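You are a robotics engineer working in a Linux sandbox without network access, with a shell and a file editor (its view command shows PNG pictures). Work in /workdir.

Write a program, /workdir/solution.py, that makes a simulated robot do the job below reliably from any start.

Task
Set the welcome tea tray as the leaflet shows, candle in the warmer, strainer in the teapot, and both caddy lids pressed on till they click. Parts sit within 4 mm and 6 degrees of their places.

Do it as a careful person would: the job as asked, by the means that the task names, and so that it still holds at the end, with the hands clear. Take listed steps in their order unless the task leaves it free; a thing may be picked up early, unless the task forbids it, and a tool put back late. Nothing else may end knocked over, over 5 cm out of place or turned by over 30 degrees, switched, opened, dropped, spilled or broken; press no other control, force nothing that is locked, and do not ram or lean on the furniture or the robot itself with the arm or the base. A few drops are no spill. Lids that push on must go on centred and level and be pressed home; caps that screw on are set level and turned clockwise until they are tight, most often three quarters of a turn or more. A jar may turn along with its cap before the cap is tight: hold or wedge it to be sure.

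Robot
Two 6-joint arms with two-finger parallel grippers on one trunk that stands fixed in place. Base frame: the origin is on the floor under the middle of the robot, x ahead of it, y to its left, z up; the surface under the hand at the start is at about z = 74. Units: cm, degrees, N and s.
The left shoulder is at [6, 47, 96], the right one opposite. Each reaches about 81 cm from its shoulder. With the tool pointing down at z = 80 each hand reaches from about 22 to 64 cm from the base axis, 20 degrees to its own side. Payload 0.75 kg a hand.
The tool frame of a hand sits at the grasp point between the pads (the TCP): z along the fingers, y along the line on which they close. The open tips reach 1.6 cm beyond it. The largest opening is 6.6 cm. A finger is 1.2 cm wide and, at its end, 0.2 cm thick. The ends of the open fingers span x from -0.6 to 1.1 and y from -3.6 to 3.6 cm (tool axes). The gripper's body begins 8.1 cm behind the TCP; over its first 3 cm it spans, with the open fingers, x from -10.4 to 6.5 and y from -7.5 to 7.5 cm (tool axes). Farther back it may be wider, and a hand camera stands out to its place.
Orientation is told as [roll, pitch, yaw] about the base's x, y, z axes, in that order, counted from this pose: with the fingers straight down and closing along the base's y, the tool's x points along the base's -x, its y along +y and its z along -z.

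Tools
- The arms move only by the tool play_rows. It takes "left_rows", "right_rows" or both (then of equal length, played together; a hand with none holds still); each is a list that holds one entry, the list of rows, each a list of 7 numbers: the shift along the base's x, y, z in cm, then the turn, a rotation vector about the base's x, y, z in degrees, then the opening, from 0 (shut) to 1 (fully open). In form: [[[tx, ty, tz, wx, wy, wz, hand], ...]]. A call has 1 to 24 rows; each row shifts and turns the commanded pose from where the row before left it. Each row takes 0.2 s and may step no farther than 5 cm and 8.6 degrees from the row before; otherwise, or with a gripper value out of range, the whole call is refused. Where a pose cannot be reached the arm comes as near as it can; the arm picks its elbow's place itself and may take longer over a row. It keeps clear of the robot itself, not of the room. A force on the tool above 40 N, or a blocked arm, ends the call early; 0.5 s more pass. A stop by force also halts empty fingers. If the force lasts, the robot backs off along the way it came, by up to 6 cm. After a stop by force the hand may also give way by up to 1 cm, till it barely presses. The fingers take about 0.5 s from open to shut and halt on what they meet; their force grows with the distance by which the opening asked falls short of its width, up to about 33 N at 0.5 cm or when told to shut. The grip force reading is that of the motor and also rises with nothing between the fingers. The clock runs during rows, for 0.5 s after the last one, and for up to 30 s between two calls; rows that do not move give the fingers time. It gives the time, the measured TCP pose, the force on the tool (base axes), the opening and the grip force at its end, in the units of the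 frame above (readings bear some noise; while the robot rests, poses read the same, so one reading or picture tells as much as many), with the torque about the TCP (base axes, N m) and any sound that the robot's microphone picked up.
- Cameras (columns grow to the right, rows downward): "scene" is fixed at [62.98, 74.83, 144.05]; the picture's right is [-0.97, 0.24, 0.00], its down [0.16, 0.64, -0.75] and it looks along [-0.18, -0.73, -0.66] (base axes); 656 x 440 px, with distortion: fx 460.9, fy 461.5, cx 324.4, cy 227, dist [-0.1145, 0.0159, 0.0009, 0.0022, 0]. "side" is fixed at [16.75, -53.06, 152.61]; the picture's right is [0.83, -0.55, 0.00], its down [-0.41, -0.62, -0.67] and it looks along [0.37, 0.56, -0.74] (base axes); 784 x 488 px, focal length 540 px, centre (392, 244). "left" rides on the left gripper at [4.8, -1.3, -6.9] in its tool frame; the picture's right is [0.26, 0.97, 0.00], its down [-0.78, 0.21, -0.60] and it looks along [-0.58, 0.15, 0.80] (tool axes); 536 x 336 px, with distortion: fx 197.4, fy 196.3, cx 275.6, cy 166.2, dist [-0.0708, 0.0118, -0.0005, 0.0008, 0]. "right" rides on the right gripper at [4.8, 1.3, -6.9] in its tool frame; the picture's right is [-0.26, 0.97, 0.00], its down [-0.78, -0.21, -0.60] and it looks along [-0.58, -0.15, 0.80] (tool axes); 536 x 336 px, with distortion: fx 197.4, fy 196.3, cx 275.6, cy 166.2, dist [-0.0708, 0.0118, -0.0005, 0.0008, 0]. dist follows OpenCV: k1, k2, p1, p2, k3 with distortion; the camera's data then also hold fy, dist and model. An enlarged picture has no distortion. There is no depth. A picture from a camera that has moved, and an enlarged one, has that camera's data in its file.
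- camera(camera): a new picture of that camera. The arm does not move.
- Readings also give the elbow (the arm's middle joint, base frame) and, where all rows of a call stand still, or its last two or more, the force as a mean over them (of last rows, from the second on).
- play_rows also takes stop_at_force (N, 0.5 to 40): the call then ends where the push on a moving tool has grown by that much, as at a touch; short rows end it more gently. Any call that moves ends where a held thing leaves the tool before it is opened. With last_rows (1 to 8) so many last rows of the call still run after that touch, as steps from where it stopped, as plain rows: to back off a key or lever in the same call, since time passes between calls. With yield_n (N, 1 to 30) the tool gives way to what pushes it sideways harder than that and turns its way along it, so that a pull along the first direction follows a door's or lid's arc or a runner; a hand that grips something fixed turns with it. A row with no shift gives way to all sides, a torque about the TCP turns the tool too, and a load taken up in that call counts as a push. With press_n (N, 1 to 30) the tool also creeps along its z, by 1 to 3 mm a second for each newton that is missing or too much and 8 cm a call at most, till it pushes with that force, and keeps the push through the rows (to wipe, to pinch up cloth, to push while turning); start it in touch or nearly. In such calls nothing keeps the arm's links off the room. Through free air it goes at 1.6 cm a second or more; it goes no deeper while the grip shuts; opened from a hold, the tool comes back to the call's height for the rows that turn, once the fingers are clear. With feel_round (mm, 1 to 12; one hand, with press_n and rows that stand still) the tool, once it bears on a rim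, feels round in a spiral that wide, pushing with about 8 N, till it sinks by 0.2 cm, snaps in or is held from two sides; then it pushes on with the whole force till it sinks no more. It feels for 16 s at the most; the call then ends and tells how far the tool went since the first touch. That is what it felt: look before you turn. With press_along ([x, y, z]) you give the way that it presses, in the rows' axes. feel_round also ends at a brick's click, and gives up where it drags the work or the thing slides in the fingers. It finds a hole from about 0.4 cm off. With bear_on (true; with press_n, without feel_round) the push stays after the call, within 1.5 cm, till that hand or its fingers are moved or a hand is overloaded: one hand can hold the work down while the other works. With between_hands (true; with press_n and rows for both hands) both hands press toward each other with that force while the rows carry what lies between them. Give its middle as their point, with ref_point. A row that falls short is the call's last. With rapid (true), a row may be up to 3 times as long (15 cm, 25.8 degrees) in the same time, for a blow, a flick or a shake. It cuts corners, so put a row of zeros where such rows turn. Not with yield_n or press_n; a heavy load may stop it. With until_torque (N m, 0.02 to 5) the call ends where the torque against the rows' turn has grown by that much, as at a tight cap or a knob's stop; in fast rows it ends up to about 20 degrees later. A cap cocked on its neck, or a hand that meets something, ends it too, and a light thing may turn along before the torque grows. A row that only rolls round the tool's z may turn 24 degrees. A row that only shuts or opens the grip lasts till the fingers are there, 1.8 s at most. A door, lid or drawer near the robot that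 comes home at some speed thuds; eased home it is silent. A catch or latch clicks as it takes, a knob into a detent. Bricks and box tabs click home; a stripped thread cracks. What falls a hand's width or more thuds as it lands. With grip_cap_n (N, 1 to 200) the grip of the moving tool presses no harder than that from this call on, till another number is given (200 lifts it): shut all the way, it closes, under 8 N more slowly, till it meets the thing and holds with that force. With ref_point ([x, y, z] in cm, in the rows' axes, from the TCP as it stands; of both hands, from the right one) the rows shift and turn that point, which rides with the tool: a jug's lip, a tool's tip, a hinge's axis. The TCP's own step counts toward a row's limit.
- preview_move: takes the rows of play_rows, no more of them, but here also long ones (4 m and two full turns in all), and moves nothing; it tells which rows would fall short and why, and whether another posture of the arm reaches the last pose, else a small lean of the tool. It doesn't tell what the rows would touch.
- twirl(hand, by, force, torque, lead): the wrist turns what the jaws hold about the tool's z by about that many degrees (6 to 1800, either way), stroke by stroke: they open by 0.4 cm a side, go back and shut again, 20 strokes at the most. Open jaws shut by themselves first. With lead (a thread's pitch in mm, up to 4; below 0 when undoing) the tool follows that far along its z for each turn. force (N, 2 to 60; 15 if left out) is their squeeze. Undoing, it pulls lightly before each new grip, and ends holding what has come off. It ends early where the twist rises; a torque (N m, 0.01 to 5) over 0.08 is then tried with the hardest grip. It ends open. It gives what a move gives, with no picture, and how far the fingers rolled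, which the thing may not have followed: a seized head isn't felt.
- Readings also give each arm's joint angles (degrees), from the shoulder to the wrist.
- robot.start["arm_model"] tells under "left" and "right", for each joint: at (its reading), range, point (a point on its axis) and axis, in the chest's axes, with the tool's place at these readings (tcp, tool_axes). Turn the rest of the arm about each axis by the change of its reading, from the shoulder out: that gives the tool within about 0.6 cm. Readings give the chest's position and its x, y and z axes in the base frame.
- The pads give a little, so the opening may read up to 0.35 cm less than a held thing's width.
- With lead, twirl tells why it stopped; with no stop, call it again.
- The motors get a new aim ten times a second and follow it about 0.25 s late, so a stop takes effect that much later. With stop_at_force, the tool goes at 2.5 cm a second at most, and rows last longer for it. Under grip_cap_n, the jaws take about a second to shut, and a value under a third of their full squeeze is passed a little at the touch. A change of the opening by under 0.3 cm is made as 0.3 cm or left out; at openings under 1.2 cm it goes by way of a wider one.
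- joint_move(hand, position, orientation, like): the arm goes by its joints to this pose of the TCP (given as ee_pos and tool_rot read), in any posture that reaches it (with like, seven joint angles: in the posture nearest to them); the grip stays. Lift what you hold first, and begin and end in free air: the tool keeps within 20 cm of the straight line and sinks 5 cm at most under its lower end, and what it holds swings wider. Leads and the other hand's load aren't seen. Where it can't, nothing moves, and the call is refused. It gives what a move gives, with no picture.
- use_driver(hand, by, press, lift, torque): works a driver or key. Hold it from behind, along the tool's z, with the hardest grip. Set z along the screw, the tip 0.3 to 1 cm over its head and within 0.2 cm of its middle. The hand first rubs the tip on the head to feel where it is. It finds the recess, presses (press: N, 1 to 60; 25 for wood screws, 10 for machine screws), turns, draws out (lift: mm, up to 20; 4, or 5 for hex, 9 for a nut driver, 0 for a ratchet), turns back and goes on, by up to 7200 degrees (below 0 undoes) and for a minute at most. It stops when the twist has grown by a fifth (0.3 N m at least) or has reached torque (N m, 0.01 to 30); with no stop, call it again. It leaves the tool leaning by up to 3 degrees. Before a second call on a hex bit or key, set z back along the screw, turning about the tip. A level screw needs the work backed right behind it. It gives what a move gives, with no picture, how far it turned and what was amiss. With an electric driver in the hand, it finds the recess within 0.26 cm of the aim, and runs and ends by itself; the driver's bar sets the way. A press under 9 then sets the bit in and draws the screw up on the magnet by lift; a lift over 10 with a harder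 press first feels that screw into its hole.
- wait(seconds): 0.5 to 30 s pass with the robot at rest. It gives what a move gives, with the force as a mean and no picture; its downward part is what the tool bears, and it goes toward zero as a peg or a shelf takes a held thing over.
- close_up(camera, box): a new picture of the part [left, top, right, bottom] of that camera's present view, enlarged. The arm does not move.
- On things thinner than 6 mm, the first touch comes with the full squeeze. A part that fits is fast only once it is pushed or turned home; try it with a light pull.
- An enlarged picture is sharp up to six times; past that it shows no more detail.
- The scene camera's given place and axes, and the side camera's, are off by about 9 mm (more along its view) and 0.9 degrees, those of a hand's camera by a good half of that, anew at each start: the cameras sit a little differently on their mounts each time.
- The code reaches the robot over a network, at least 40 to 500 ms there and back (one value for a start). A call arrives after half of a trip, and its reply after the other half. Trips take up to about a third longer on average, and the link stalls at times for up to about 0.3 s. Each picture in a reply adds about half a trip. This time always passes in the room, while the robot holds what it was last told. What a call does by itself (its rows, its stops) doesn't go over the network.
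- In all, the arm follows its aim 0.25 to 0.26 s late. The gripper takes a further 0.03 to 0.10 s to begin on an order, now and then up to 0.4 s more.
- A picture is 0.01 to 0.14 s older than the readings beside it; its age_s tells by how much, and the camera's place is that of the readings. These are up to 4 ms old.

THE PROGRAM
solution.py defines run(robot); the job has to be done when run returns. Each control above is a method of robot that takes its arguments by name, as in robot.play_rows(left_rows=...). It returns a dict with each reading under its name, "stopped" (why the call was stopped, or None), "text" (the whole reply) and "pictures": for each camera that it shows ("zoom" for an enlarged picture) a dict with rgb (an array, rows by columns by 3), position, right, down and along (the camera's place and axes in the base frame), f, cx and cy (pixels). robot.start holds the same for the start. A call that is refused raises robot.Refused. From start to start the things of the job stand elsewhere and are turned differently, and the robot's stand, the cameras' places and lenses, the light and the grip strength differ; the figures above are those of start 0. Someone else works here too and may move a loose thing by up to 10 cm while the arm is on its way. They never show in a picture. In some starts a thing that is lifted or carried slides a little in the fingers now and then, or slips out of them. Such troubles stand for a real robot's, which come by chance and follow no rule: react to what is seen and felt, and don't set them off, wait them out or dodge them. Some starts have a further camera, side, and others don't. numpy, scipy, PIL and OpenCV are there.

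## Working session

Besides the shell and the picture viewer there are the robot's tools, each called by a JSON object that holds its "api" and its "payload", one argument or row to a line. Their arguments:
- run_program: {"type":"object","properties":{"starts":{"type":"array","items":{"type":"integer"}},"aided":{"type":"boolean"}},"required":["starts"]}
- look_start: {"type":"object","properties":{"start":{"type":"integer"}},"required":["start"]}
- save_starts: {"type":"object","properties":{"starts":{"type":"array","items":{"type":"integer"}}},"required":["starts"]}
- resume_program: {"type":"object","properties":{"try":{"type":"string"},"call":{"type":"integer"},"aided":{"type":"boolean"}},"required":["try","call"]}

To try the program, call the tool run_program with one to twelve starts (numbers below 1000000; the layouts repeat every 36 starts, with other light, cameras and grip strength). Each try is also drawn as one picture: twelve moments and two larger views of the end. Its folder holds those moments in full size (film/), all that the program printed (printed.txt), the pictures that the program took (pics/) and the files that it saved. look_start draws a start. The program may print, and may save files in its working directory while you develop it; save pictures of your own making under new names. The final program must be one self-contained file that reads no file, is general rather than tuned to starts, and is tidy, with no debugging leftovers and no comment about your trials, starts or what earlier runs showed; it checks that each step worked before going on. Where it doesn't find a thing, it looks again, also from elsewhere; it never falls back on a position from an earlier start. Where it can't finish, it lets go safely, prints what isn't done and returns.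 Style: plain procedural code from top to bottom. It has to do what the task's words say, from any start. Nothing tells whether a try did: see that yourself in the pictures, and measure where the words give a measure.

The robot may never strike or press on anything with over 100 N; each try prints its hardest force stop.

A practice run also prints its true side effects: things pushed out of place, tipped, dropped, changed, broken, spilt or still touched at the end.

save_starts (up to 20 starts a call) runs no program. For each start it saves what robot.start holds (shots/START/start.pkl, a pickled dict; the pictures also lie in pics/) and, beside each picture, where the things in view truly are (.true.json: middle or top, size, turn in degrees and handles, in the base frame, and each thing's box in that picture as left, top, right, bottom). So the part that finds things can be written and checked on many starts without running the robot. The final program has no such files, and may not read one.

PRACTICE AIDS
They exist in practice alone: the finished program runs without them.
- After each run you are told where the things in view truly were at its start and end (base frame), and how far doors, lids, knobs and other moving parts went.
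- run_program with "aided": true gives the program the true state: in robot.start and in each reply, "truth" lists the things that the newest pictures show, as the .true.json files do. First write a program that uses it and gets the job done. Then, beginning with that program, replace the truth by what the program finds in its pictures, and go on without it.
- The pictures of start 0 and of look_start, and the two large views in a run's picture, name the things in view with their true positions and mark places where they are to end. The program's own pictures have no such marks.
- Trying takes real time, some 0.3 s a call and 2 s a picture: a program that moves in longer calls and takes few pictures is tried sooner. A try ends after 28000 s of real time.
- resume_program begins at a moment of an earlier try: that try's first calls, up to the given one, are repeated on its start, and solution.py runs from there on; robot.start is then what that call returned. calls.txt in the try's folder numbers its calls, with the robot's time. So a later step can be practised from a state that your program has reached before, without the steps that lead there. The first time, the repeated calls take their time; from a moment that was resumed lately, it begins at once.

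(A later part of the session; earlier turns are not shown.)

```bash
cd /workdir; ls; wc -l src/*.py; cat src/a_base.py src/b_shapes.py
```

```text
an4.py
an4b.py
an5.py
an5b.py
build.py
dev.py
devtail.py
ed.py
ends.py
exp1.py
exp2.py
exp3.py
exp4.py
exp5.py
exp6.py
fitprof.py
geo_fit.py
kin.py
lay.py
lg.py
mont.py
moved.py
o1.txt
o2.txt
old
pics
runs
sh.sh
shots
solution.py
src
start0
stats.py
stiff.npy
t_job.py
t_mock.py
t_plan.py
t_plan2.py
t_rec.py
t_survey.py
t_tray.py
    86 src/a_base.py
   205 src/b_shapes.py
   235 src/c_edges.py
   218 src/d_arms.py
   174 src/e_world.py
   212 src/f_find.py
   337 src/g_plan.py
   107 src/h_survey.py
   182 src/i_looks.py
   216 src/j_hands.py
   221 src/k_task.py
  2193 total
import collections
import functools
import itertools

import cv2
import numpy as np
from scipy.spatial.transform import Rotation

# Units: cm, degrees, N. Poses are 4 x 4 matrices in the base frame.

TABLE = 74.0
UP = np.array([0.0, 0.0, 1.0])


# ------------------------------------------------------------------ poses

def pose(R=np.eye(3), p=(0, 0, 0)):
    T = np.zeros(np.shape(R)[:-2] + (4, 4))
    T[..., :3, :3], T[..., :3, 3], T[..., 3, 3] = R, p, 1
    return T


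def rot(axis, degrees):
    c, s = np.cos(np.radians(degrees)), np.sin(np.radians(degrees))
    i, j, k = (0, 1, 2) if axis == "z" else (2, 0, 1)
    R = np.zeros(np.shape(degrees) + (3, 3))
    R[..., i, i], R[..., i, j], R[..., j, i], R[..., j, j], R[..., k, k] = c, -s, s, c, 1
    return R


def inverse(T):
    return pose(T[:3, :3].T, -T[:3, :3].T @ T[:3, 3])


def apply(T, points):
    """Points moved by one pose, or a list of points moved by each of several poses."""
    return points @ T[..., :3, :3].swapaxes(-1, -2) + (T[:3, 3] if T.ndim == 2 else T[..., None, :3, 3])


def nudged(T, step):
    """T shifted by step[:3] and turned about its own origin by the rotation vector step[3:]."""
    return pose(Rotation.from_rotvec(step[3:], degrees=True).as_matrix() @ T[:3, :3], T[:3, 3] + step[:3])


def difference(A, B):
    """The step that takes B to A."""
    return np.r_[A[:3, 3] - B[:3, 3], Rotation.from_matrix(A[:3, :3] @ B[:3, :3].T).as_rotvec(degrees=True)]


def unit(v):
    return v / (np.linalg.norm(v, axis=-1, keepdims=True) + 1e-12)


def heading(v):
    return np.degrees(np.arctan2(v[1], v[0]))


def wrap(degrees):
    return (degrees + 180) % 360 - 180


def lean(T):
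    return np.degrees(np.arccos(np.clip(T[2, 2], -1, 1)))


def fallen(T):
    return lean(T) > 50


def upright(x, y, z=TABLE, yaw=0.0):
    return pose(rot("z", yaw), (x, y, z))


def shifted(T, shift):
    places = T[..., :3, 3] + shift
    return pose(np.broadcast_to(T[..., :3, :3], places.shape + (3,)), places)


def raised(T, height):
    return shifted(T, np.multiply.outer(height, UP))


def levelled(T):
    """T turned about its origin, the shortest way, till its z points up."""
    turn = unit(np.cross(T[:3, 2], UP)) * lean(T)
    return nudged(T, np.r_[0, 0, 0, turn])

# ------------------------------------------------------------------ the parts
# Cross sections as (radius, height over the foot), from the foot's middle outward and up.
# A third number marks a corner that shows as a circle in pictures.

PROFILES = {
    "warmer": [(0, 0), (4.5, 0), (4.59, 0.08, 1), (4.59, 4.12, 1), (4.53, 4.2), (4.24, 4.2, 1), (4.22, 4.1),
               (4.22, 0.8, 1), (2.02, 0.8, 1), (2.0, 0.4, 1), (0, 0.4)],
    "candle": [(0, 0), (1.82, 0), (1.89, 0.05, 1), (1.89, 1.6, 1), (0, 1.6)],
    "ring": [(3.9, 0), (4.1, 0), (4.1, 0.7), (4.6, 0.7), (4.6, 0.87, 1), (3.35, 0.87, 1), (3.35, 1.7, 1),
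             (3.16, 1.7, 1), (3.1, 1.6), (3.1, 0.87, 1), (1.98, 0.87, 1), (1.98, 0.7), (3.9, 0.7)],
    "teapot": [(0, 0), (3.0, 0), (3.0, 0.8), (3.9, 1.5), (4.54, 2.5), (4.78, 3.6), (4.66, 4.75), (4.15, 5.82),
               (3.46, 6.65), (3.0, 6.93), (3.0, 7.4, 1), (2.56, 7.4, 1), (2.56, 6.5), (4.2, 3.6), (2.6, 1.0), (0, 1.0)],
    "strainer": [(0, 0), (2.25, 0), (2.35, 0.18, 1), (2.35, 4.0), (3.0, 4.0), (3.0, 4.18, 1), (2.46, 4.18),
                 (2.46, 5.0, 1), (2.19, 5.0, 1), (2.19, 0.2), (0, 0.2)],
    "lid": [(0, 0), (2.1, 0), (2.1, 0.7), (2.7, 0.7, 1), (2.7, 1.0, 1), (0.72, 1.6), (0.8, 2.8, 1), (0.5, 3.1, 1),
            (0, 3.1)],
    "caddy": [(0, 0), (2.12, 0), (2.19, 0.08, 1), (2.19, 4.74, 1), (2.08, 4.76), (2.02, 5.9), (1.97, 6.0, 1), (0, 6.0)],
    "cap": [(2.15, 0, 1), (2.35, 0, 1), (2.35, 1.46, 1), (2.21, 1.6, 1), (0, 1.6), (0, 1.4), (2.15, 1.4, 1)],
    "cup": [(0, 0), (2.0, 0), (2.09, 0.1, 1), (2.09, 1.05), (2.68, 1.96), (2.89, 5.2, 1), (2.59, 5.2, 1), (2.4, 2.2),
            (1.8, 1.3), (0, 1.3)],
    "milk": [(0, 0), (1.35, 0, 1), (1.7, 2.42), (1.82, 2.42), (1.82, 2.5, 1), (0, 2.5)],
}
# The teapot's handle and spout as tubes in its x-z plane: (x, z, radius). The handle points along x.
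TUBES = [[(4.3, 5.6, 0.5), (6.3, 5.9, 0.5), (7.4, 5.3, 0.5), (7.8, 4.2, 0.5), (7.3, 3.0, 0.5), (6.0, 2.4, 0.5),
          (4.4, 2.2, 0.5)],
         [(-4.4, 3.4, 0.9), (-6.0, 4.8, 0.68), (-6.7, 7.0, 0.45)]]

# How a thing may come to rest after a fall: the leans of its axis, on its side and on its head.
LEANS = {"cup": (86, 180), "strainer": (81, 180), "caddy": (90,), "milk": (79, 180), "candle": (90,), "cap": (90, 180),
         "lid": (136,)}

# The tray: x along its length, from the warmer's end to the caddies' end.
TRAY_HALF, TRAY_RIM, TRAY_TOP, TRAY_DECK, TRAY_FLOOR = (14.6, 10.1), 0.55, 2.1, 1.56, 0.82
RECESSES = {"warmer": (-8.03, 3.6, 4.68), "green": (3.03, 5.03, 2.28), "red": (10.13, 5.03, 2.28),
            "cup 1": (2.02, -5.2, 2.19), "cup 2": (9.92, -5.2, 2.19),
            "milk 1": (-10.85, -6.2, 1.55), "milk 2": (-5.23, -6.2, 1.55)}
DOT = 1.62
# For each place: what it is on, how high over that thing's foot, and how high the rim is that leads into it.
SEATS = {name: ("tray", TRAY_FLOOR, TRAY_DECK - TRAY_FLOOR) for name in RECESSES}
SEATS.update({"candle": ("warmer", 0.4, 0.4), "ring": ("warmer", 3.5, 0.7), "teapot": ("ring", 0.87, 0.83),
              "strainer": ("teapot", 3.4, 4.0), "lid": ("strainer", 4.3, 0.7),
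              "cap 1": ("green", 4.75, 1.25), "cap 2": ("red", 4.75, 1.25)})
# The leaflet's steps, by the places that they fill.
STEPS = [["warmer"], ["candle"], ["ring"], ["teapot"], ["strainer"], ["lid"], ["green", "red"], ["cap 1", "cap 2"],
         ["cup 1", "cup 2"], ["milk 1", "milk 2"]]
HANDLE_TURN = -60.0
CLICK = 0.15  # a caddy's lid goes down by this much as it clicks
GRAIN = 0.04
# What counts as inside a thing: itself, also all below its overhangs, also its hollow.
BARE, ROOFED, SOLID = range(3)

# A finger in the tool frame. Cross sections: z, x from and to, inner and outer face beyond half the opening.
FINGER = np.array([(1.6, -0.12, 0.98, -0.05, 0.15), (-3.3, -1.95, 1.9, 0.4, 2.4), (-4.7, -2.6, 2.9, 0.55, 2.85),
                   (-7.2, -2.3, 2.3, 0.7, 2.85)])
# Its three edges that the hand's camera sees against the background.
FINGER_EDGES = np.array([[(-0.14, -0.08, 1.6), (-2.32, 0.52, -4.43)], [(0.76, 0.18, 1.6), (1.52, 1.72, -2.06)],
                         [(-0.1, -0.07, 1.6), (1.0, -0.06, 1.6)]])
# The rest of the hand as balls (x, y, z, radius): rail, motor, wrist, camera, and the box on its stalk.
BALLS = np.array([(x, y, -8.4, 1.4) for x in (-1.7, 1.7) for y in np.linspace(-6.4, 6.4, 7)]
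                 + [(-1.3, 0, -11.5, 3.2), (0, 0, -15.5, 3.2), (0, 0, -20, 4.0)]
                 + [(5.3, y, -8.1, 1.1) for y in (-1.3, 1.3)]
                 + [(x, y, z, 1.4) for x, z in ((-5.5, -12), (-8, -11.7), (-10.1, -10.8)) for y in (-1.1, 1.1)])
OPEN = 6.6


def section(kind):
    return np.array([corner[:2] for corner in PROFILES[kind]], float)


@functools.cache
def extent(kind):
    """Radius and height of the upright cylinder that holds the thing."""
    if kind == "tray":
        return float(np.hypot(*TRAY_HALF)), TRAY_TOP
    radius, height = section(kind).max(0)
    return (8.4 if kind == "teapot" else radius), height


def middle_of(thing):
    return apply(thing["pose"], UP * extent(thing["kind"])[1] / 2)


def span_of(thing):
    """How far the thing reaches from its middle: sideways, and upward."""
    radius, height = extent(thing["kind"])
    return (np.hypot(radius, height / 2),) * 2 if fallen(thing["pose"]) else (radius + 0.5, height / 2)


def resting(kind, place, lean, yaw):
    """The pose of a thing that leans toward the yaw and rests on a level, with its middle over the place."""
    R = rot("z", yaw) @ rot("y", lean)
    depth = (section(kind) @ (np.sin(np.radians(lean)), -np.cos(np.radians(lean)))).max()
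    return pose(R, place + depth * UP - R[..., 2] * (1, 1, 0) * extent(kind)[1] / 2)


@functools.cache
def depth_table(kind, fill):
    """Signed distance to the surface, by height and radius, with a border of 1 cm."""
    size = np.ceil((section(kind).max(0) + 2) / GRAIN).astype(int)
    full = np.zeros(size[::-1], np.uint8)
    cv2.fillPoly(full, [np.round((section(kind) + (0, 1)) / GRAIN).astype(np.int32)], 1)
    table = (cv2.distanceTransform(1 - full, cv2.DIST_L2, 5) - cv2.distanceTransform(full, cv2.DIST_L2, 5)) * GRAIN
    for axis in range(fill):
        table = np.flip(np.minimum.accumulate(np.flip(table, axis), axis), axis)
    return table


def tube_distance(tube, P):
    best = np.full(P.shape[:-1], np.inf)
    for (x0, z0, r0), (x1, z1, r1) in zip(tube, tube[1:]):
        dx, dz = P[..., 0] - x0, P[..., 2] - z0
        t = np.clip((dx * (x1 - x0) + dz * (z1 - z0)) / ((x1 - x0) ** 2 + (z1 - z0) ** 2), 0, 1)
        gap = np.sqrt((dx - t * (x1 - x0)) ** 2 + P[..., 1] ** 2 + (dz - t * (z1 - z0)) ** 2)
        best = np.minimum(best, gap - r0 - t * (r1 - r0))
    return best


def distance(kind, P, fill=BARE):
    """Signed distance from points in the thing's frame to its surface."""
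    if kind == "tray":
        x, y, z = P[..., 0], P[..., 1], P[..., 2]
        out = np.maximum(abs(x) - TRAY_HALF[0], abs(y) - TRAY_HALF[1])
        hole = functools.reduce(np.maximum, [r - np.hypot(x - u, y - v) for u, v, r in RECESSES.values()])
        hollow = np.minimum(np.maximum(z - TRAY_DECK, np.minimum(hole, z - TRAY_FLOOR)), -out - TRAY_RIM)
        return np.maximum(np.maximum(out, z - TRAY_TOP), hollow)
    table = depth_table(kind, fill)
    r, z = np.hypot(P[..., 0], P[..., 1]) / GRAIN, (P[..., 2] + 1) / GRAIN
    i, j = np.clip(z, 0, table.shape[0] - 1), np.minimum(r, table.shape[1] - 1)
    gap = table[np.rint(i).astype(int), np.rint(j).astype(int)] + np.hypot(z - i, r - j) * GRAIN * 0.8
    if kind == "teapot":
        for tube in TUBES:
            for floor in (-np.inf,) if fill == BARE else (-np.inf, 5.0, 6.8):
                gap = np.minimum(gap, tube_distance(tube, np.maximum(P, (-np.inf, -np.inf, floor))))
    return gap


def circle(x, y, z, radius, step):
    a = np.linspace(0, 2 * np.pi, int(np.clip(2 * np.pi * radius / step, 10, 110)), endpoint=False)
    return (np.c_[x + radius * np.cos(a), y + radius * np.sin(a), np.full(len(a), z)],
            np.c_[-np.sin(a), np.cos(a), np.zeros(len(a))])


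def along(a, b, step):
    count = int(np.clip(np.linalg.norm(np.subtract(b, a)) / step, 1, 60))
    return a + np.outer((np.arange(count) + 0.5) / count, np.subtract(b, a))


def tray_edges(eye, step):
    parts = []
    for name, (u, v, r) in RECESSES.items():
        parts += [circle(u, v, TRAY_DECK, r, step), circle(u, v, TRAY_FLOOR, r, step)]
        if name in ("green", "red"):
            parts.append(circle(u, v, TRAY_FLOOR + 0.02, DOT, step))
    corners = np.array([(1, 1), (-1, 1), (-1, -1), (1, -1), (1, 1)]) * TRAY_HALF
    for a, b in zip(corners, corners[1:]):
        facing = unit(a + b) @ (eye[:2] - a) > 0
        line = along(np.r_[a, 0 if facing else TRAY_TOP], np.r_[b, 0 if facing else TRAY_TOP], 1.5 * step)
        parts.append((line, np.tile(unit(np.r_[b - a, 0]), (len(line), 1))))
    return parts


def round_edges(kind, eye, step):
    parts = [circle(0, 0, corner[1], corner[0], step) for corner in PROFILES[kind] if len(corner) == 3]
    points, reach, bearing = section(kind), np.hypot(eye[0], eye[1]), np.arctan2(eye[1], eye[0])
    top = points[:, 1].argmax()
    for k in range(1, top):
        a, b = points[k], points[k + 1]
        if b[1] - a[1] < 0.3:
            continue
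        rz = along(a, b, step)
        slope = np.tile(unit(b - a), (len(rz), 1))
        if kind == "teapot" and 2 <= k <= top - 3:
            t = np.linalg.norm(rz - a, axis=1, keepdims=True) / np.linalg.norm(b - a)
            slope = unit((1 - t) * unit(b - points[k - 1]) + t * unit(points[k + 2] - a))
        cosine = (slope[:, 1] * rz[:, 0] - slope[:, 0] * (rz[:, 1] - eye[2])) / (slope[:, 1] * reach + 1e-9)
        rz, slope, cosine = (w[abs(cosine) < 0.98] for w in (rz, slope, cosine))
        for side in (-1, 1):
            c, s = np.cos(bearing + side * np.arccos(cosine)), np.sin(bearing + side * np.arccos(cosine))
            parts.append((np.c_[rz[:, 0] * c, rz[:, 0] * s, rz[:, 1]],
                          np.c_[slope[:, 0] * c, slope[:, 0] * s, slope[:, 1]]))
    for tube in TUBES if kind == "teapot" else []:
        for a, b in zip(tube, tube[1:]):
            xzr = along(a, b, step)
            middle = np.c_[xzr[:, 0], np.zeros(len(xzr)), xzr[:, 1]]
            way = np.tile(unit(np.array([b[0] - a[0], 0, b[1] - a[1]])), (len(xzr), 1))
            across = unit(np.cross(way, middle - eye)) * xzr[:, 2:]
            parts += [(middle + across, way), (middle - across, way)]
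    return parts


def finger_edges(step):
    parts = []
    for side in (-1, 1):
        for a, b in (FINGER_EDGES + (0, OPEN / 2, 0)) * (1, side, 1):
            line = along(a, b, step)
            parts.append((line, np.tile(unit(b - a), (len(line), 1))))
    return parts


def finger_sections(heights, width):
    """The corners of both fingers' cross sections at these heights: (finger, height, corner, xyz)."""
    x0, x1, y0, y1 = (np.interp(-heights, -FINGER[:, 0], FINGER[:, k]) for k in range(1, 5))
    corners = np.array([(x, y + width / 2, heights) for x, y in ((x0, y0), (x1, y0), (x1, y1), (x0, y1))])
    return np.array([corners.transpose(2, 0, 1) * (1, side, 1) for side in (-1, 1)])
```

```bash
cd /workdir; cat src/c_edges.py src/d_arms.py src/e_world.py
```

```text
# ------------------------------------------------------------------ pictures and edges
# A thing is a dict with "name", "kind" and "pose". A view is a picture with the pose of its camera.

FAR = 500.0


def make_view(picture):
    axes = np.array([picture["right"], picture["down"], picture["along"]], float).T
    rgb = np.ascontiguousarray(picture["rgb"], np.uint8)
    read = pose(Rotation.from_matrix(axes).as_matrix(), picture["position"])
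    return {"rgb": rgb, "read": read, "pose": read.copy(), "f": picture["f"],
            "scale": np.array([picture["f"], picture.get("fy") or picture["f"]]),
            "centre": np.array([picture["cx"], picture["cy"]]),
            "dist": np.zeros(5) if picture.get("dist") is None else np.array(picture["dist"], float),
            "log": cv2.GaussianBlur(np.log(rgb.astype(np.float32) + 25), (0, 0), 0.7),
            "fingers": np.full(rgb.shape[:2], FAR, np.float32)}


def to_pixels(view, local):
    """Pixels of points given in the camera's frame; far outside the picture where they are not in front."""
    depth = np.maximum(local[..., 2], 0.1)
    x, y = local[..., 0] / depth, local[..., 1] / depth
    k1, k2, p1, p2, k3 = view["dist"]
    r2 = np.minimum(x * x + y * y, 4.0)
    k = np.maximum(1 + r2 * (k1 + r2 * (k2 + r2 * k3)), 0.7)
    bent = np.stack([x * k + 2 * p1 * x * y + p2 * (r2 + 2 * x * x), y * k + p1 * (r2 + 2 * y * y) + 2 * p2 * x * y], -1)
    return bent * view["scale"] + view["centre"] - 0.5


def project(view, points):
    return to_pixels(view, apply(inverse(view["pose"]), points))


def in_picture(view, pixels, border=0):
    height, width = view["rgb"].shape[:2]
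    return ((pixels[..., 0] >= border) & (pixels[..., 0] <= width - 1 - border)
            & (pixels[..., 1] >= border) & (pixels[..., 1] <= height - 1 - border))


def lookup(image, pixels):
    """Image values at an array of pixels."""
    flat = pixels.reshape(-1, 2).astype(np.float32)
    padded = np.zeros((len(flat) // 1024 + 1, 1024, 2), np.float32)
    padded.reshape(-1, 2)[:len(flat)] = flat
    values = cv2.remap(image, padded, None, cv2.INTER_LINEAR, borderMode=cv2.BORDER_REPLICATE)
    return values.reshape(padded.size // 2, -1)[:len(flat)].reshape(pixels.shape[:-1] + image.shape[2:])


def draw_fingers(view, mount, width):
    """Notes for each pixel of a hand's view how far away the finger is that shows there."""
    sections = apply(inverse(mount), finger_sections(np.linspace(1.6, -7.2, 23), width))
    for piece in np.concatenate([sections[:, :-1], sections[:, 1:]], 2).swapaxes(0, 1).reshape(-1, 8, 3):
        if piece[:, 2].min() > 0.5:
            hull = cv2.convexHull(np.rint(to_pixels(view, piece)).astype(np.int32))
            cv2.fillConvexPoly(view["fingers"], hull, float(np.linalg.norm(piece, axis=1).mean() - 0.3))
    view["fingers"] = cv2.erode(view["fingers"], np.ones((7, 7), np.uint8))


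def in_sight(view, points, pixels):
    """Which points lie in the picture and are not behind the fingers."""
    return in_picture(view, pixels, 1) & (lookup(view["fingers"], pixels)
                                          > np.linalg.norm(points - view["pose"][:3, 3], axis=-1))


def hidden(points, eye, things):
    """Which of the points lie behind one of the things, seen from the eye."""
    ways, lengths = unit(eye - points), np.linalg.norm(eye - points, axis=1)
    blocked = np.zeros(len(points), bool)
    for thing in things:
        radius, height = extent(thing["kind"])
        back = inverse(thing["pose"])
        P, W = apply(back, points), ways @ back[:3, :3].T
        middle = np.array([0, 0, height / 2])
        nearest = np.einsum("ij,ij->i", middle - P, W)
        half = radius ** 2 + height ** 2 / 4 - ((P + nearest[:, None] * W - middle) ** 2).sum(1)
        half = np.sqrt(np.maximum(half, 0))
        t, end = np.maximum(nearest - half, 0.12), np.minimum(nearest + half, lengths)
        live = np.flatnonzero((t < end) & ~blocked)
        for _ in range(40):
            if not len(live):
                break
            gap = distance(thing["kind"], P[live] + t[live, None] * W[live])
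            blocked[live[gap < -0.06]] = True
            t[live] += np.maximum(gap, 0.12)
            live = live[(gap >= -0.06) & (t[live] < end[live])]
    return blocked


def outline(view, thing, things, spacing=4.0):
    """The thing's edges that this view can see: points, and normals square to edge and line of sight."""
    eye, kind = view["pose"][:3, 3], thing["kind"]
    local_eye = apply(inverse(thing["pose"]), eye)
    step = spacing * max(np.linalg.norm(local_eye) - 2, 6) / view["f"]
    parts = (finger_edges(step) if kind == "fingers" else tray_edges(local_eye, step) if kind == "tray"
             else round_edges(kind, local_eye, step))
    points = apply(thing["pose"], np.vstack([p for p, _ in parts]))
    normals = np.cross(np.vstack([t for _, t in parts]) @ thing["pose"][:3, :3].T, unit(points - eye))
    keep = in_sight(view, points, project(view, points)) & (np.linalg.norm(normals, axis=1) > 0.25)
    points, normals = points[keep], unit(normals[keep])
    if kind != "fingers" and len(points):
        keep = ~hidden(points, eye, [thing] + [other for other in things if other is not thing])
        points, normals = points[keep], normals[keep]
    return points, normals


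def find_edges(view, points, normals, reach):
    """Searches across each edge point. Gives the best few offsets in pixels, their weights and a pixel's size."""
    depth = np.linalg.norm(points - view["pose"][:3, 3], axis=1, keepdims=True)
    pixels = project(view, points)
    across = project(view, points + normals * depth / view["f"]) - pixels
    size = depth[:, 0] / np.linalg.norm(across, axis=1) / view["f"]
    across = unit(across)
    offsets = np.arange(-reach - 1.5, reach + 1.6, 0.5)
    line = pixels[:, None] + offsets[None, :, None] * across[:, None]
    side = across[:, None, ::-1] * (-1, 1)
    values = lookup(view["log"], line) + lookup(view["log"], line + side) + lookup(view["log"], line - side)
    slope = np.linalg.norm(values[:, 2:] - values[:, :-2], axis=2) / 3
    before, here, after = slope[:, :-2], slope[:, 1:-1], slope[:, 2:]
    strength = np.where((here > before) & (here >= after) & in_sight(view, points[:, None], line[:, 2:-2]), here, 0)
    where = offsets[2:-2] + 0.25 * (before - after) / np.minimum(before - 2 * here + after, -1e-9)
    best = np.argsort(-strength, axis=1)[:, :4]
    strength, where = np.take_along_axis(strength, best, 1), np.take_along_axis(where, best, 1)
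    weight = strength ** 2 / (strength ** 2 + 0.04 ** 2)
    return where * (weight > 0), weight, size


def fit_edges(view, shown, things, loose, expected, doubt, reaches=(4, 2)):
    """Moves the loose items (things, or the view itself) till the edges of the shown things fit the picture.

    expected and doubt are the items' poses and their joint covariance as known before. Gives the covariance
    afterwards and, by name, the share of each shown thing's edge points that were found and their number.
    """
    slots = {id(item): slice(6 * k, 6 * k + 6) for k, item in enumerate(loose)}
    prior, found = np.linalg.inv(doubt), {}
    for reach in reaches:
        blocks = []
        for thing in shown:
            points, normals = outline(view, thing, things)
            if len(points) < 6:
                continue
            where, weight, size = find_edges(view, points, normals, reach)
            J = np.zeros((len(points), len(prior)))
            for item, sign in ((view, -1), (thing, 1)):
                if id(item) in slots:
                    lever = np.radians(np.cross(points - item["pose"][:3, 3], normals))
                    J[:, slots[id(item)]] = sign * np.c_[normals, lever] / size[:, None]
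            trust = np.full(len(points), min(1, 60 / len(points)) ** 0.5 / 4)
            blocks.append((J, where, weight, trust, thing["name"]))
        if not blocks:
            break
        J, where, weight, trust = (np.concatenate([block[k] for block in blocks]) for k in range(4))
        start = np.concatenate([difference(item["pose"], before) for item, before in zip(loose, expected)])
        step, finest = np.zeros(len(prior)), max(reach / 6, 0.5)
        for sigma in np.r_[np.geomspace(reach / 2, finest, 6), finest, finest]:
            miss = where - (J @ step)[:, None]
            share = weight ** 2 * np.exp(-0.5 * (miss / sigma) ** 2)
            share *= (trust / (share.sum(1) + 0.12) / sigma ** 2)[:, None]
            A = (J * share.sum(1, keepdims=True)).T @ J + prior
            step += np.linalg.solve(A, J.T @ (share * miss).sum(1) - prior @ (start + step))
        doubt = np.linalg.inv(A)
        for item in loose:
            item["pose"] = nudged(item["pose"], step[slots[id(item)]])
        found = {name: (float(((abs(where - (J @ step)[:, None]) < 1.0) * weight).max(1).mean()), len(J))
                 for J, where, weight, _, name in blocks}
    return doubt, found


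def edge_distances(view):
    """For eight edge directions, how far each pixel is from an edge that runs that way."""
    if "edges" not in view:
        smooth = cv2.GaussianBlur(view["log"], (0, 0), 0.6)
        gx, gy = cv2.Sobel(smooth, -1, 1, 0) / 8, cv2.Sobel(smooth, -1, 0, 1) / 8
        xx, yy, xy = (gx * gx).sum(2), (gy * gy).sum(2), (gx * gy).sum(2)
        angle, size = 0.5 * np.arctan2(2 * xy, xx - yy), np.sqrt(xx + yy)
        gx, gy = (np.clip(size * w * 20000, -32000, 32000).astype(np.int16) for w in (np.cos(angle), np.sin(angle)))
        edge = cv2.Canny(gx, gy, 400, 900, L2gradient=True) > 0
        maps = [cv2.distanceTransform((~(edge & (abs(np.sin(angle - k * np.pi / 8)) < 0.36))).astype(np.uint8),
                                      cv2.DIST_L2, 3) for k in range(8)]
        view["edges"] = np.minimum(np.array(maps), 60).astype(np.float16)
    return view["edges"]


def match_scores(view, local, directions, sigma):
    """How well sets of edge points (set, point, xyz in the camera's frame) lie on edges of the picture."""
    pixels = to_pixels(view, local)
    inside = in_picture(view, pixels)
    index = np.where(inside[..., None], pixels + 0.5, 0).astype(int)
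    gap = edge_distances(view)[directions, index[..., 1], index[..., 0]].astype(np.float32)
    inside &= view["fingers"][index[..., 1], index[..., 0]] > np.linalg.norm(local, axis=-1)
    return np.where(inside, 1 / (1 + (gap / sigma) ** 2), 0.3)


def edge_directions(view, points, normals):
    eye = view["pose"][:3, 3]
    way = project(view, points + 0.01 * np.cross(normals, unit(points - eye))) - project(view, points)
    return np.rint(np.arctan2(way[:, 0], -way[:, 1]) * 8 / np.pi).astype(int) % 8


def outline_scores(view, thing, shifts):
    """How well the thing's outline lies on edges of the picture after each of these shifts."""
    points, normals = outline(dict(view, fingers=np.full((2, 2), FAR, np.float32)), thing, [], 6.0)
    if len(points) < 10:
        return np.full(len(shifts), 0.3)
    local = apply(inverse(view["pose"]), points + shifts[:, None])
    return match_scores(view, local, edge_directions(view, points, normals), 2.5).mean(1)


def search(view, item, shown, things, doubt, tries=800):
    """Coarse search for the pose of the view or of one thing, as far afield as the covariance says."""
    edges = [outline(view, thing, things, 7.0) for thing in shown]
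    points, normals = np.vstack([p for p, _ in edges]), np.vstack([n for _, n in edges])
    if len(points) < 12:
        return 0.0
    random = np.random.default_rng(0)
    pick = random.permutation(len(points))[:160]
    points, directions = points[pick], edge_directions(view, points[pick], normals[pick])
    root = np.linalg.cholesky(doubt)
    origin, back = item["pose"][:3, 3], inverse(view["pose"])
    draws = random.standard_normal((2 * tries, 6)) * 1.2
    draws[0] = 0
    for sigma, width in ((4.0, 0.45), (3.0, 0.25), (2.2, 0.14), (1.6, 0.08), (1.3, 0.04), (1.2, 0)):
        steps = draws @ root.T
        turns = Rotation.from_rotvec(steps[:, 3:], degrees=True).as_matrix()
        if item is view:
            moved = (points - origin - steps[:, None, :3]) @ turns + origin
        else:
            moved = (points - origin) @ turns.transpose(0, 2, 1) + origin + steps[:, None, :3]
        scores = match_scores(view, apply(back, moved), directions, sigma).mean(1)
        order = np.argsort(0.003 * (draws ** 2).sum(1) - scores)
        best = draws[order[:30]]
        draws = np.vstack([best, best[random.integers(30, size=tries) * random.integers(31, size=tries) // 30]
                           + random.standard_normal((tries, 6)) * width * random.uniform(0.3, 1.5, (tries, 1))])
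    item["pose"] = nudged(item["pose"], steps[order[0]])
    return float(scores[order[0]])


# ------------------------------------------------------------------ the arms
# The motors sag and stick, so each joint is told more than it is to go: ARMS keeps what it was last told ("aim"),
# where it reads ("q") and by how much it sags. "errors" are what the cameras tell about the readings: six joint
# offsets, and six numbers of slack in the tool's own frame.

HANDS = ("left", "right")
SIDE = {"left": -1, "right": 1}
SHOULDER = {"left": np.array([6.0, 47.0, 96.0]), "right": np.array([6.0, -47.0, 96.0])}
UPPER_ARM, BEND, FOREARM, HAND = np.hypot(30, 6), np.degrees(np.arctan2(6, 30)), 30.0, 20.0
LOWEST = np.array([-170, -100, 19, -170, 10, -170])
HIGHEST = np.array([170, 69.8, 170, 170, 122, 170])
SAG = np.array([0, 1.1, 0.6, 0, 0.1, 0])
STICK = np.array([0.22, 0.72, 0.42, 0.18, 0.18, 0.25])
STIFFNESS = np.array([0.75, 4.6, 4.0, 0.18, 0.65, 0.18])  # N m per degree
DOWN = np.diag([-1.0, 1.0, -1.0])
ARMS, SOUNDS = {}, []


class Trouble(Exception):
    """A step did not go as planned."""


def arm_poses(hand, q):
    """The elbow's place and the tool's pose for joint angles."""
    waist = rot("z", SIDE[hand] * q[..., 0])
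    elbow = SHOULDER[hand] + (waist @ rot("y", q[..., 1] + BEND))[..., 2] * UPPER_ARM
    forearm = waist @ rot("y", q[..., 1] + q[..., 2])
    R = forearm @ rot("z", SIDE[hand] * q[..., 3]) @ rot("y", q[..., 4]) @ rot("z", SIDE[hand] * q[..., 5])
    return elbow, pose(R, elbow + forearm[..., 2] * FOREARM + R[..., 2] * HAND)


def joint_angles(hand, T):
    """Joint angles for tool poses; the arm is straight where a pose is too far."""
    x, y, z = np.moveaxis(T[..., :3, 3] - HAND * T[..., :3, 2] - SHOULDER[hand], -1, 0)
    elbow = np.arccos(np.clip((x * x + y * y + z * z - UPPER_ARM ** 2 - FOREARM ** 2) / (2 * UPPER_ARM * FOREARM), -1, 1))
    shoulder = np.arctan2(np.hypot(x, y), z) - np.arctan2(FOREARM * np.sin(elbow), UPPER_ARM + FOREARM * np.cos(elbow))
    waist, shoulder, elbow = np.degrees([np.arctan2(y, x), shoulder, elbow])
    M = (rot("z", waist) @ rot("y", shoulder + elbow)).swapaxes(-1, -2) @ T[..., :3, :3]
    twist, pitch, roll = np.degrees([np.arctan2(M[..., 1, 2], M[..., 0, 2]), np.arccos(np.clip(M[..., 2, 2], -1, 1)),
                                     np.arctan2(M[..., 2, 1], -M[..., 2, 0])])
< truncated lines 278-311 >
..., place)


def take_readings(reply):
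    if reply.get("heard"):
        SOUNDS.append(str(reply["heard"]))
    for hand, arm in ARMS.items():
        if hand + "_ee_pos" not in reply:
            continue
        R = Rotation.from_euler("xyz", reply[hand + "_tool_rot"], degrees=True).as_matrix() @ DOWN
        arm["read"], arm["width"] = pose(R, reply[hand + "_ee_pos"]), reply[hand + "_width"]
        q = np.delete(np.array(reply[hand + "_joint angles"], float), 2)
        poses = arm_poses(hand, q + np.vstack([np.zeros(6), 0.1 * np.eye(6)]))[1]
        weights = np.array([30, 30, 30, 8, 8, 8])
        J = np.array([difference(T, poses[0]) * 10 * weights for T in poses[1:]]).T
        arm["q"] = q + np.linalg.solve(J.T @ J + 100 * np.eye(6), J.T @ (difference(arm["read"], poses[0]) * weights))
    return reply


def eased(length):
    """Positions along a way, a step of 1 at the most, that speed up and slow down gently."""
    count = 2
    while True:
        k = np.arange(count)
        steps = np.minimum(1, np.minimum(0.2 + 0.3 * k, 0.06 + 0.1 * k[::-1] + 0.045 * k[::-1] ** 2))
        if steps.sum() >= length:
            return np.cumsum(steps) * length / steps.sum()
        count += 1


def rows_through(hand, aims, pace):
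    """Rows that take the arm through these aims, in calls of at most 24, each with the aim at its end."""
    fine = np.vstack([np.linspace(a, b, 8, endpoint=False) for a, b in zip(aims, aims[1:])] + [aims[-1]])
    poses = arm_poses(hand, fine)[1]
    shifts = np.linalg.norm(np.diff(poses[:, :3, 3], axis=0), axis=1)
    turns = Rotation.from_matrix(poses[1:, :3, :3] @ poses[:-1, :3, :3].swapaxes(1, 2)).magnitude()
    sizes = np.max([shifts / 4.3, np.degrees(turns) / 7.6, abs(np.diff(fine, axis=0)).max(1) / 12], 0)
    way = np.r_[0, np.cumsum(sizes / pace + 1e-9)]
    count = int(way[-1] / 19.5) + 1
    calls, last = [], poses[0]
    for k in range(count):
        marks = k * way[-1] / count + eased(way[-1] / count)
        q = np.array([np.interp(marks, way, fine[:, j]) for j in range(6)]).T
        rows = []
        for T in arm_poses(hand, q)[1]:
            rows.append(difference(T, last).tolist() + [ARMS[hand]["opening"]])
            last = T
        calls.append((rows, q[-1]))
    return calls


def play(robot, hand, rows, **options):
    reply = take_readings(robot.play_rows(**{hand + "_rows": [rows]}, **options))
    if reply["stopped"]:
        ARMS[hand]["aim"], ARMS[hand]["astray"] = ARMS[hand]["q"] - ARMS[hand]["sag"], True
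    return reply


def aim_through(robot, hand, aims, pace):
    for rows, aim in rows_through(hand, [ARMS[hand]["aim"]] + aims, pace):
        ARMS[hand]["aim"] = aim
        reply = play(robot, hand, rows)
        if reply["stopped"]:
            raise Trouble(f"the {hand} arm was {reply['stopped']}")
    return reply


def move(robot, hand, way, pace=1.0, free=True):
    """Takes the joints through these readings. Only a move through free air tells about the sag."""
    arm = ARMS[hand]
    start, lead, aims = arm["q"], arm["aim"] - arm["q"] + arm["sag"], []
    for before, q in zip([start] + list(way), way):
        moving = abs(q - before) > 0.02
        lead = np.where(moving, STICK * np.sign(q - before), lead)
        if before is start:
            aims.append(start - arm["sag"] + lead)
        aims.append(np.clip(q - arm["sag"] + lead, LOWEST - 4, HIGHEST + (4, 0.1, 4, 4, 4, 4)))
    aim_through(robot, hand, aims, pace)
    if free:
        lag = arm["q"] - arm["aim"]
        followed = moving & ((arm["q"] - start) * np.sign(lead) > 0.03) | (abs(q - start) > 3)
        sag = np.where(followed, lag + lead.clip(-STICK, STICK), np.clip(arm["sag"], lag - STICK, lag + STICK))
        sag = np.where(moving & ~followed, lag + np.sign(lead) * (STICK - 0.1), sag)
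        arm["sag"] = arm["sag"] + (sag - arm["sag"]) * np.clip(0.35 + abs(sag - arm["sag"]) / 2, 0, 0.85)


def straight_way(hand, start, goal):
    step = difference(goal, start)
    count = int(max(np.linalg.norm(step[:3]) / 1.5, np.linalg.norm(step[3:]) / 8)) + 1
    return list(within_reach(hand, np.array([nudged(start, step * k / count) for k in range(1, count + 1)])))


def levers(hand, q, point):
    """A point of the tool: its place, and how far it goes for one degree of each joint."""
    places = apply(true_tool(hand, q + np.vstack([np.zeros(6), 0.1 * np.eye(6)])), point[None])[:, 0]
    return places[0], (places[1:] - places[0]).T * 10


def push_offsets(hand, q, point, force):
    """How far beyond their readings the joints are to be told to go for a push straight down at this point."""
    return -np.degrees(levers(hand, q, point)[1][2]) / 100 * force / STIFFNESS


def rise_by(robot, hand, height, pace=0.5):
    move(robot, hand, straight_way(hand, true_tool(hand), raised(true_tool(hand), height)), pace)


def way_to(hand, goal, point):
    """A straight way that brings a point of the tool to its place in the goal; if short, with the wrist at rest."""
    q, place = ARMS[hand]["q"].copy(), apply(goal, point)
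    if np.linalg.norm(apply(true_tool(hand), point) - place) < 2:
        for _ in range(4):
            here, J = levers(hand, q, point)
            q[:3] += np.linalg.solve(J[:, :3].T @ J[:, :3] + 2e-4 * np.eye(3), J[:, :3].T @ (place - here))
        T = true_tool(hand, q)
        if (np.linalg.norm(difference(T, goal)[3:]) < 1.8 and np.linalg.norm(apply(T, point) - place) < 0.03
                and q[2] > LOWEST[2] - 3 and q[1] < HIGHEST[1] + 0.3):
            return [q]
    return straight_way(hand, true_tool(hand), goal)


def steer(robot, hand, goal, point, sideways=0.05, upward=0.12, tries=6):
    """Moves till the point of the tool reads as near to its place as asked. Gives what is left over."""
    for attempt in range(tries + 1):
        miss = apply(true_tool(hand), point) - apply(goal, point)
        turn = np.linalg.norm(difference(true_tool(hand), goal)[3:])
        if attempt == tries or np.hypot(*miss[:2]) < sideways and abs(miss[2]) < upward and turn < 2.2:
            return miss
        move(robot, hand, way_to(hand, goal, point), 0.5)


def set_fingers(robot, hand, width, force=200):
    ARMS[hand]["opening"] = float(np.clip(width / OPEN, 0, 1))
    return play(robot, hand, [[0, 0, 0, 0, 0, 0, ARMS[hand]["opening"]]] * 2, grip_cap_n=force)


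def go_by_joints(robot, hand, T):
    """A move to a pose that is given outright, so that the arm's aim is known again."""
    arm, q = ARMS[hand], joint_angles(hand, T)
    angles = Rotation.from_matrix(T[:3, :3] @ DOWN).as_euler("xyz", degrees=True)
    take_readings(robot.joint_move(hand=hand, position=T[:3, 3].tolist(), orientation=angles.tolist(),
                                   like=np.insert(q, 2, 0).tolist()))
    arm.update(aim=q, sag=SAG.copy(), astray=False)


# ------------------------------------------------------------------ what is known about the table
# One Kalman filter holds both arms' errors and the poses of all things, so each picture of a hand's camera
# calibrates the arm and locates the things at once. A held thing is kept apart, as its pose in the tool.

KINDS = {"tray": "tray", "warmer": "warmer", "candle": "candle", "ring": "ring", "teapot": "teapot",
         "strainer": "strainer", "lid": "lid", "green": "caddy", "red": "caddy", "cap 1": "cap", "cap 2": "cap",
         "cup 1": "cup", "cup 2": "cup", "milk 1": "milk", "milk 2": "milk"}
SLOTS = {"left": slice(0, 12), "right": slice(12, 24)}
SLOTS.update({name: slice(24 + 6 * k, 30 + 6 * k) for k, name in enumerate(KINDS)})
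OFFSETS = np.array([1.2, 1.2, 2.0, 2.5, 3.0, 3.0])
SLACK = np.array([0.14, 0.14, 0.12, 0.3, 0.3, 0.3])
THINGS, WORLD = {}, {}


def spread(sideways, upward, tilt, turn):
    return np.diag(np.square([sideways, sideways, upward, tilt, tilt, turn]))


def forget(name, doubt):
    WORLD["doubt"][SLOTS[name]] = 0
    WORLD["doubt"][:, SLOTS[name]] = 0
    WORLD["doubt"][SLOTS[name], SLOTS[name]] = doubt


def loosen(thing, sideways, upward=0.0, tilt=0.0, turn=0.0):
    slot = SLOTS[thing["name"]]
    WORLD["doubt"][slot, slot] += spread(sideways, upward, tilt, turn if thing["kind"] in ("tray", "teapot") else 0)


def put_on_map(name, T, sideways=0.3, upward=0.01, tilt=0.05, beside=None):
    """Enters a thing with so much doubt; beside another thing, on top of the doubt about where that one is."""
    thing = THINGS.setdefault(name, {"name": name, "kind": KINDS[name], "seat": None, "clicked": False})
    thing.update(pose=T, lost=False, held=False, askew=tilt > 1)
    forget(name, np.zeros((6, 6)))
    if beside not in (None, name):
        own, other = (slice(SLOTS[each].start, SLOTS[each].start + 2) for each in (name, beside))
        WORLD["doubt"][own] = WORLD["doubt"][other]
        WORLD["doubt"][:, own] = WORLD["doubt"][:, other]
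    turn = 15 * sideways if name in ("tray", "teapot") or fallen(T) else 0.01
    WORLD["doubt"][SLOTS[name], SLOTS[name]] += spread(sideways, upward, tilt, turn)
    return thing


def held_thing():
    return next((thing for thing in THINGS.values() if thing["held"]), None)


def standing(*but):
    return [thing for thing in THINGS.values() if not thing["held"] and not any(thing is other for other in but)]


def seated_in(place):
    return next((thing for thing in THINGS.values() if thing["seat"] == place), None)


def things_on(thing):
    return [other for other in THINGS.values() if other["seat"] and SEATS[other["seat"]][0] == thing["name"]]


def riders(thing):
    """What stays in or on a thing while it is carried: the candle, or a lid that has clicked."""
    return [other for other in things_on(thing) if other["kind"] == "candle" or other["clicked"]]


def seat_pose(place):
    """The pose in the tray's frame that the leaflet gives to this place."""
    support, height, _ = SEATS[place]
    return upright(*RECESSES[place][:2], height, HANDLE_TURN) if support == "tray" else raised(seat_pose(support), height)


def place_of(place):
    """The pose that a thing has in this place, on its support as that stands or, if it is to move, will stand."""
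    support, height, _ = SEATS[place]
    stays = support == "tray" or seated_in(support) or (seated_in(place) or place == "candle") and support in THINGS
    under = levelled(THINGS[support]["pose"]) if stays else place_of(support)
    x, y = RECESSES[place][:2] if place in RECESSES else (0, 0)
    return upright(*apply(under, np.array([x, y, height])), heading(THINGS["tray"]["pose"][:, 0]) + HANDLE_TURN)


def camera_pose(view, errors=None):
    return true_tool(view["hand"], view["q"], errors) @ ARMS[view["hand"]]["mount"]


def take_view(robot, hand):
    view = make_view(robot.camera(camera=hand)["pictures"][hand])
    view.update(hand=hand, tool=ARMS[hand]["read"])
    return view


def prepare(view):
    arm = ARMS[view["hand"]]
    view["q"] = joint_angles(view["hand"], view["read"] @ inverse(arm["read mount"]))
    view["pose"] = camera_pose(view)
    draw_fingers(view, arm["mount"], arm["width"])
    return view


def calibrate_mount(hand, views):
    """Finds where the camera sits, as read and in truth, from pictures in which the open fingers stay put."""
    mounts = np.median([inverse(view["tool"]) @ view["read"] for view in views], 0)
    read = pose(Rotation.from_matrix(mounts[:3, :3]).as_matrix(), mounts[:3, 3])
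    view = {key: views[0][key] for key in ("rgb", "f", "scale", "centre", "dist")}
    view.update(pose=read, log=np.median([each["log"] for each in views], 0),
                fingers=np.full_like(views[0]["fingers"], FAR))
    fingers, doubt = [{"name": "fingers", "kind": "fingers", "pose": np.eye(4)}], spread(0.35, 0.45, 0.35, 0.35)
    search(view, view, fingers, fingers, doubt, 2000)
    fit_edges(view, fingers, fingers, [view], [read], doubt, (3, 2, 2))
    ARMS[hand].update({"read mount": read, "mount": view["pose"]})


def agreement(found):
    """The share of all edge points that were found."""
    return sum(share * count for share, count in found.values()) / (sum(count for _, count in found.values()) + 10)


def observe(view, tries=500):
    """Takes one view into the filter. Gives each shown thing's share of edges found, and their number."""
    arm, slot = ARMS[view["hand"]], SLOTS[view["hand"]]
    way = difference(view["read"], arm.get("last look", np.eye(4)))
    keep = 0.97 * np.exp(-np.linalg.norm(way[:3]) / 12 - np.linalg.norm(way[3:]) / 40)
    S, slack = WORLD["doubt"], slice(slot.start + 6, slot.stop)
    arm["last look"] = view["read"]
    arm["errors"][6:] *= keep
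    S[slack] *= keep
    S[:, slack] *= keep
    S[slack, slack] += np.diag((1 - keep ** 2) * SLACK ** 2)
    view["pose"] = camera_pose(view)
    eye = view["pose"][:3, 3]
    near = [thing for thing in standing() if np.linalg.norm(thing["pose"][:3, 3] - eye) < 55]
    for thing in THINGS.values():
        if thing["held"]:
            thing["pose"] = true_tool(view["hand"], view["q"]) @ thing["grip"]
    blocking = [thing for thing in THINGS.values() if not thing["lost"]]
    shown = [thing for thing in near if not thing["lost"] and len(outline(view, thing, [], 8.0)[0]) > 3]
    if not shown:
        return {}
    H = np.zeros((6 + 6 * len(shown), len(S)))
    H[:6, slot] = np.array([difference(camera_pose(view, arm["errors"] + 0.01 * e), view["pose"]) * 100
                            for e in np.eye(12)]).T
    for k, thing in enumerate(shown):
        loosen(thing, 0.012, 0.004, 0.02, 0.03)
        H[6 + 6 * k:12 + 6 * k, SLOTS[thing["name"]]] = np.eye(6)
    loose, before = [view] + shown, H @ S @ H.T
    expected = [item["pose"] for item in loose]
    search(view, view, shown, blocking, before[:6, :6] + spread(0.1, 0.1, 0.1, 0.1), tries)
    after, found = fit_edges(view, shown, blocking, loose, expected, before)
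    step = np.concatenate([difference(item["pose"], T) for item, T in zip(loose, expected)])
    if agreement(found) < 0.4:
        for item, T in zip(loose, expected):
            item["pose"] = T
        return found
    gain = np.linalg.solve(before, H @ S).T
    for hand in HANDS:
        ARMS[hand]["errors"] += gain[SLOTS[hand]] @ step
    for thing in standing(*shown):
        thing["pose"] = nudged(thing["pose"], gain[SLOTS[thing["name"]]] @ step)
    S -= gain @ (before - after) @ gain.T
    S[:] = (S + S.T) / 2
    return found


def refit(views, thing, doubt, tries=0):
    """Fits one thing to views whose poses are taken as known. Gives the share of its edges that were found."""
    things, found = [other for other in THINGS.values() if not other["lost"]], {}
    for k, view in enumerate(views):
        expected = thing["pose"]
        if tries and not found:
            search(view, thing, [thing], things, doubt, tries)
        doubt, shares = fit_edges(view, [thing], things, [thing], [expected], doubt)
        doubt = doubt + spread(0.15, 0.05, 0.1, 0.1)
        found.update({k: share for share in shares.values()})
    return agreement(found)
```

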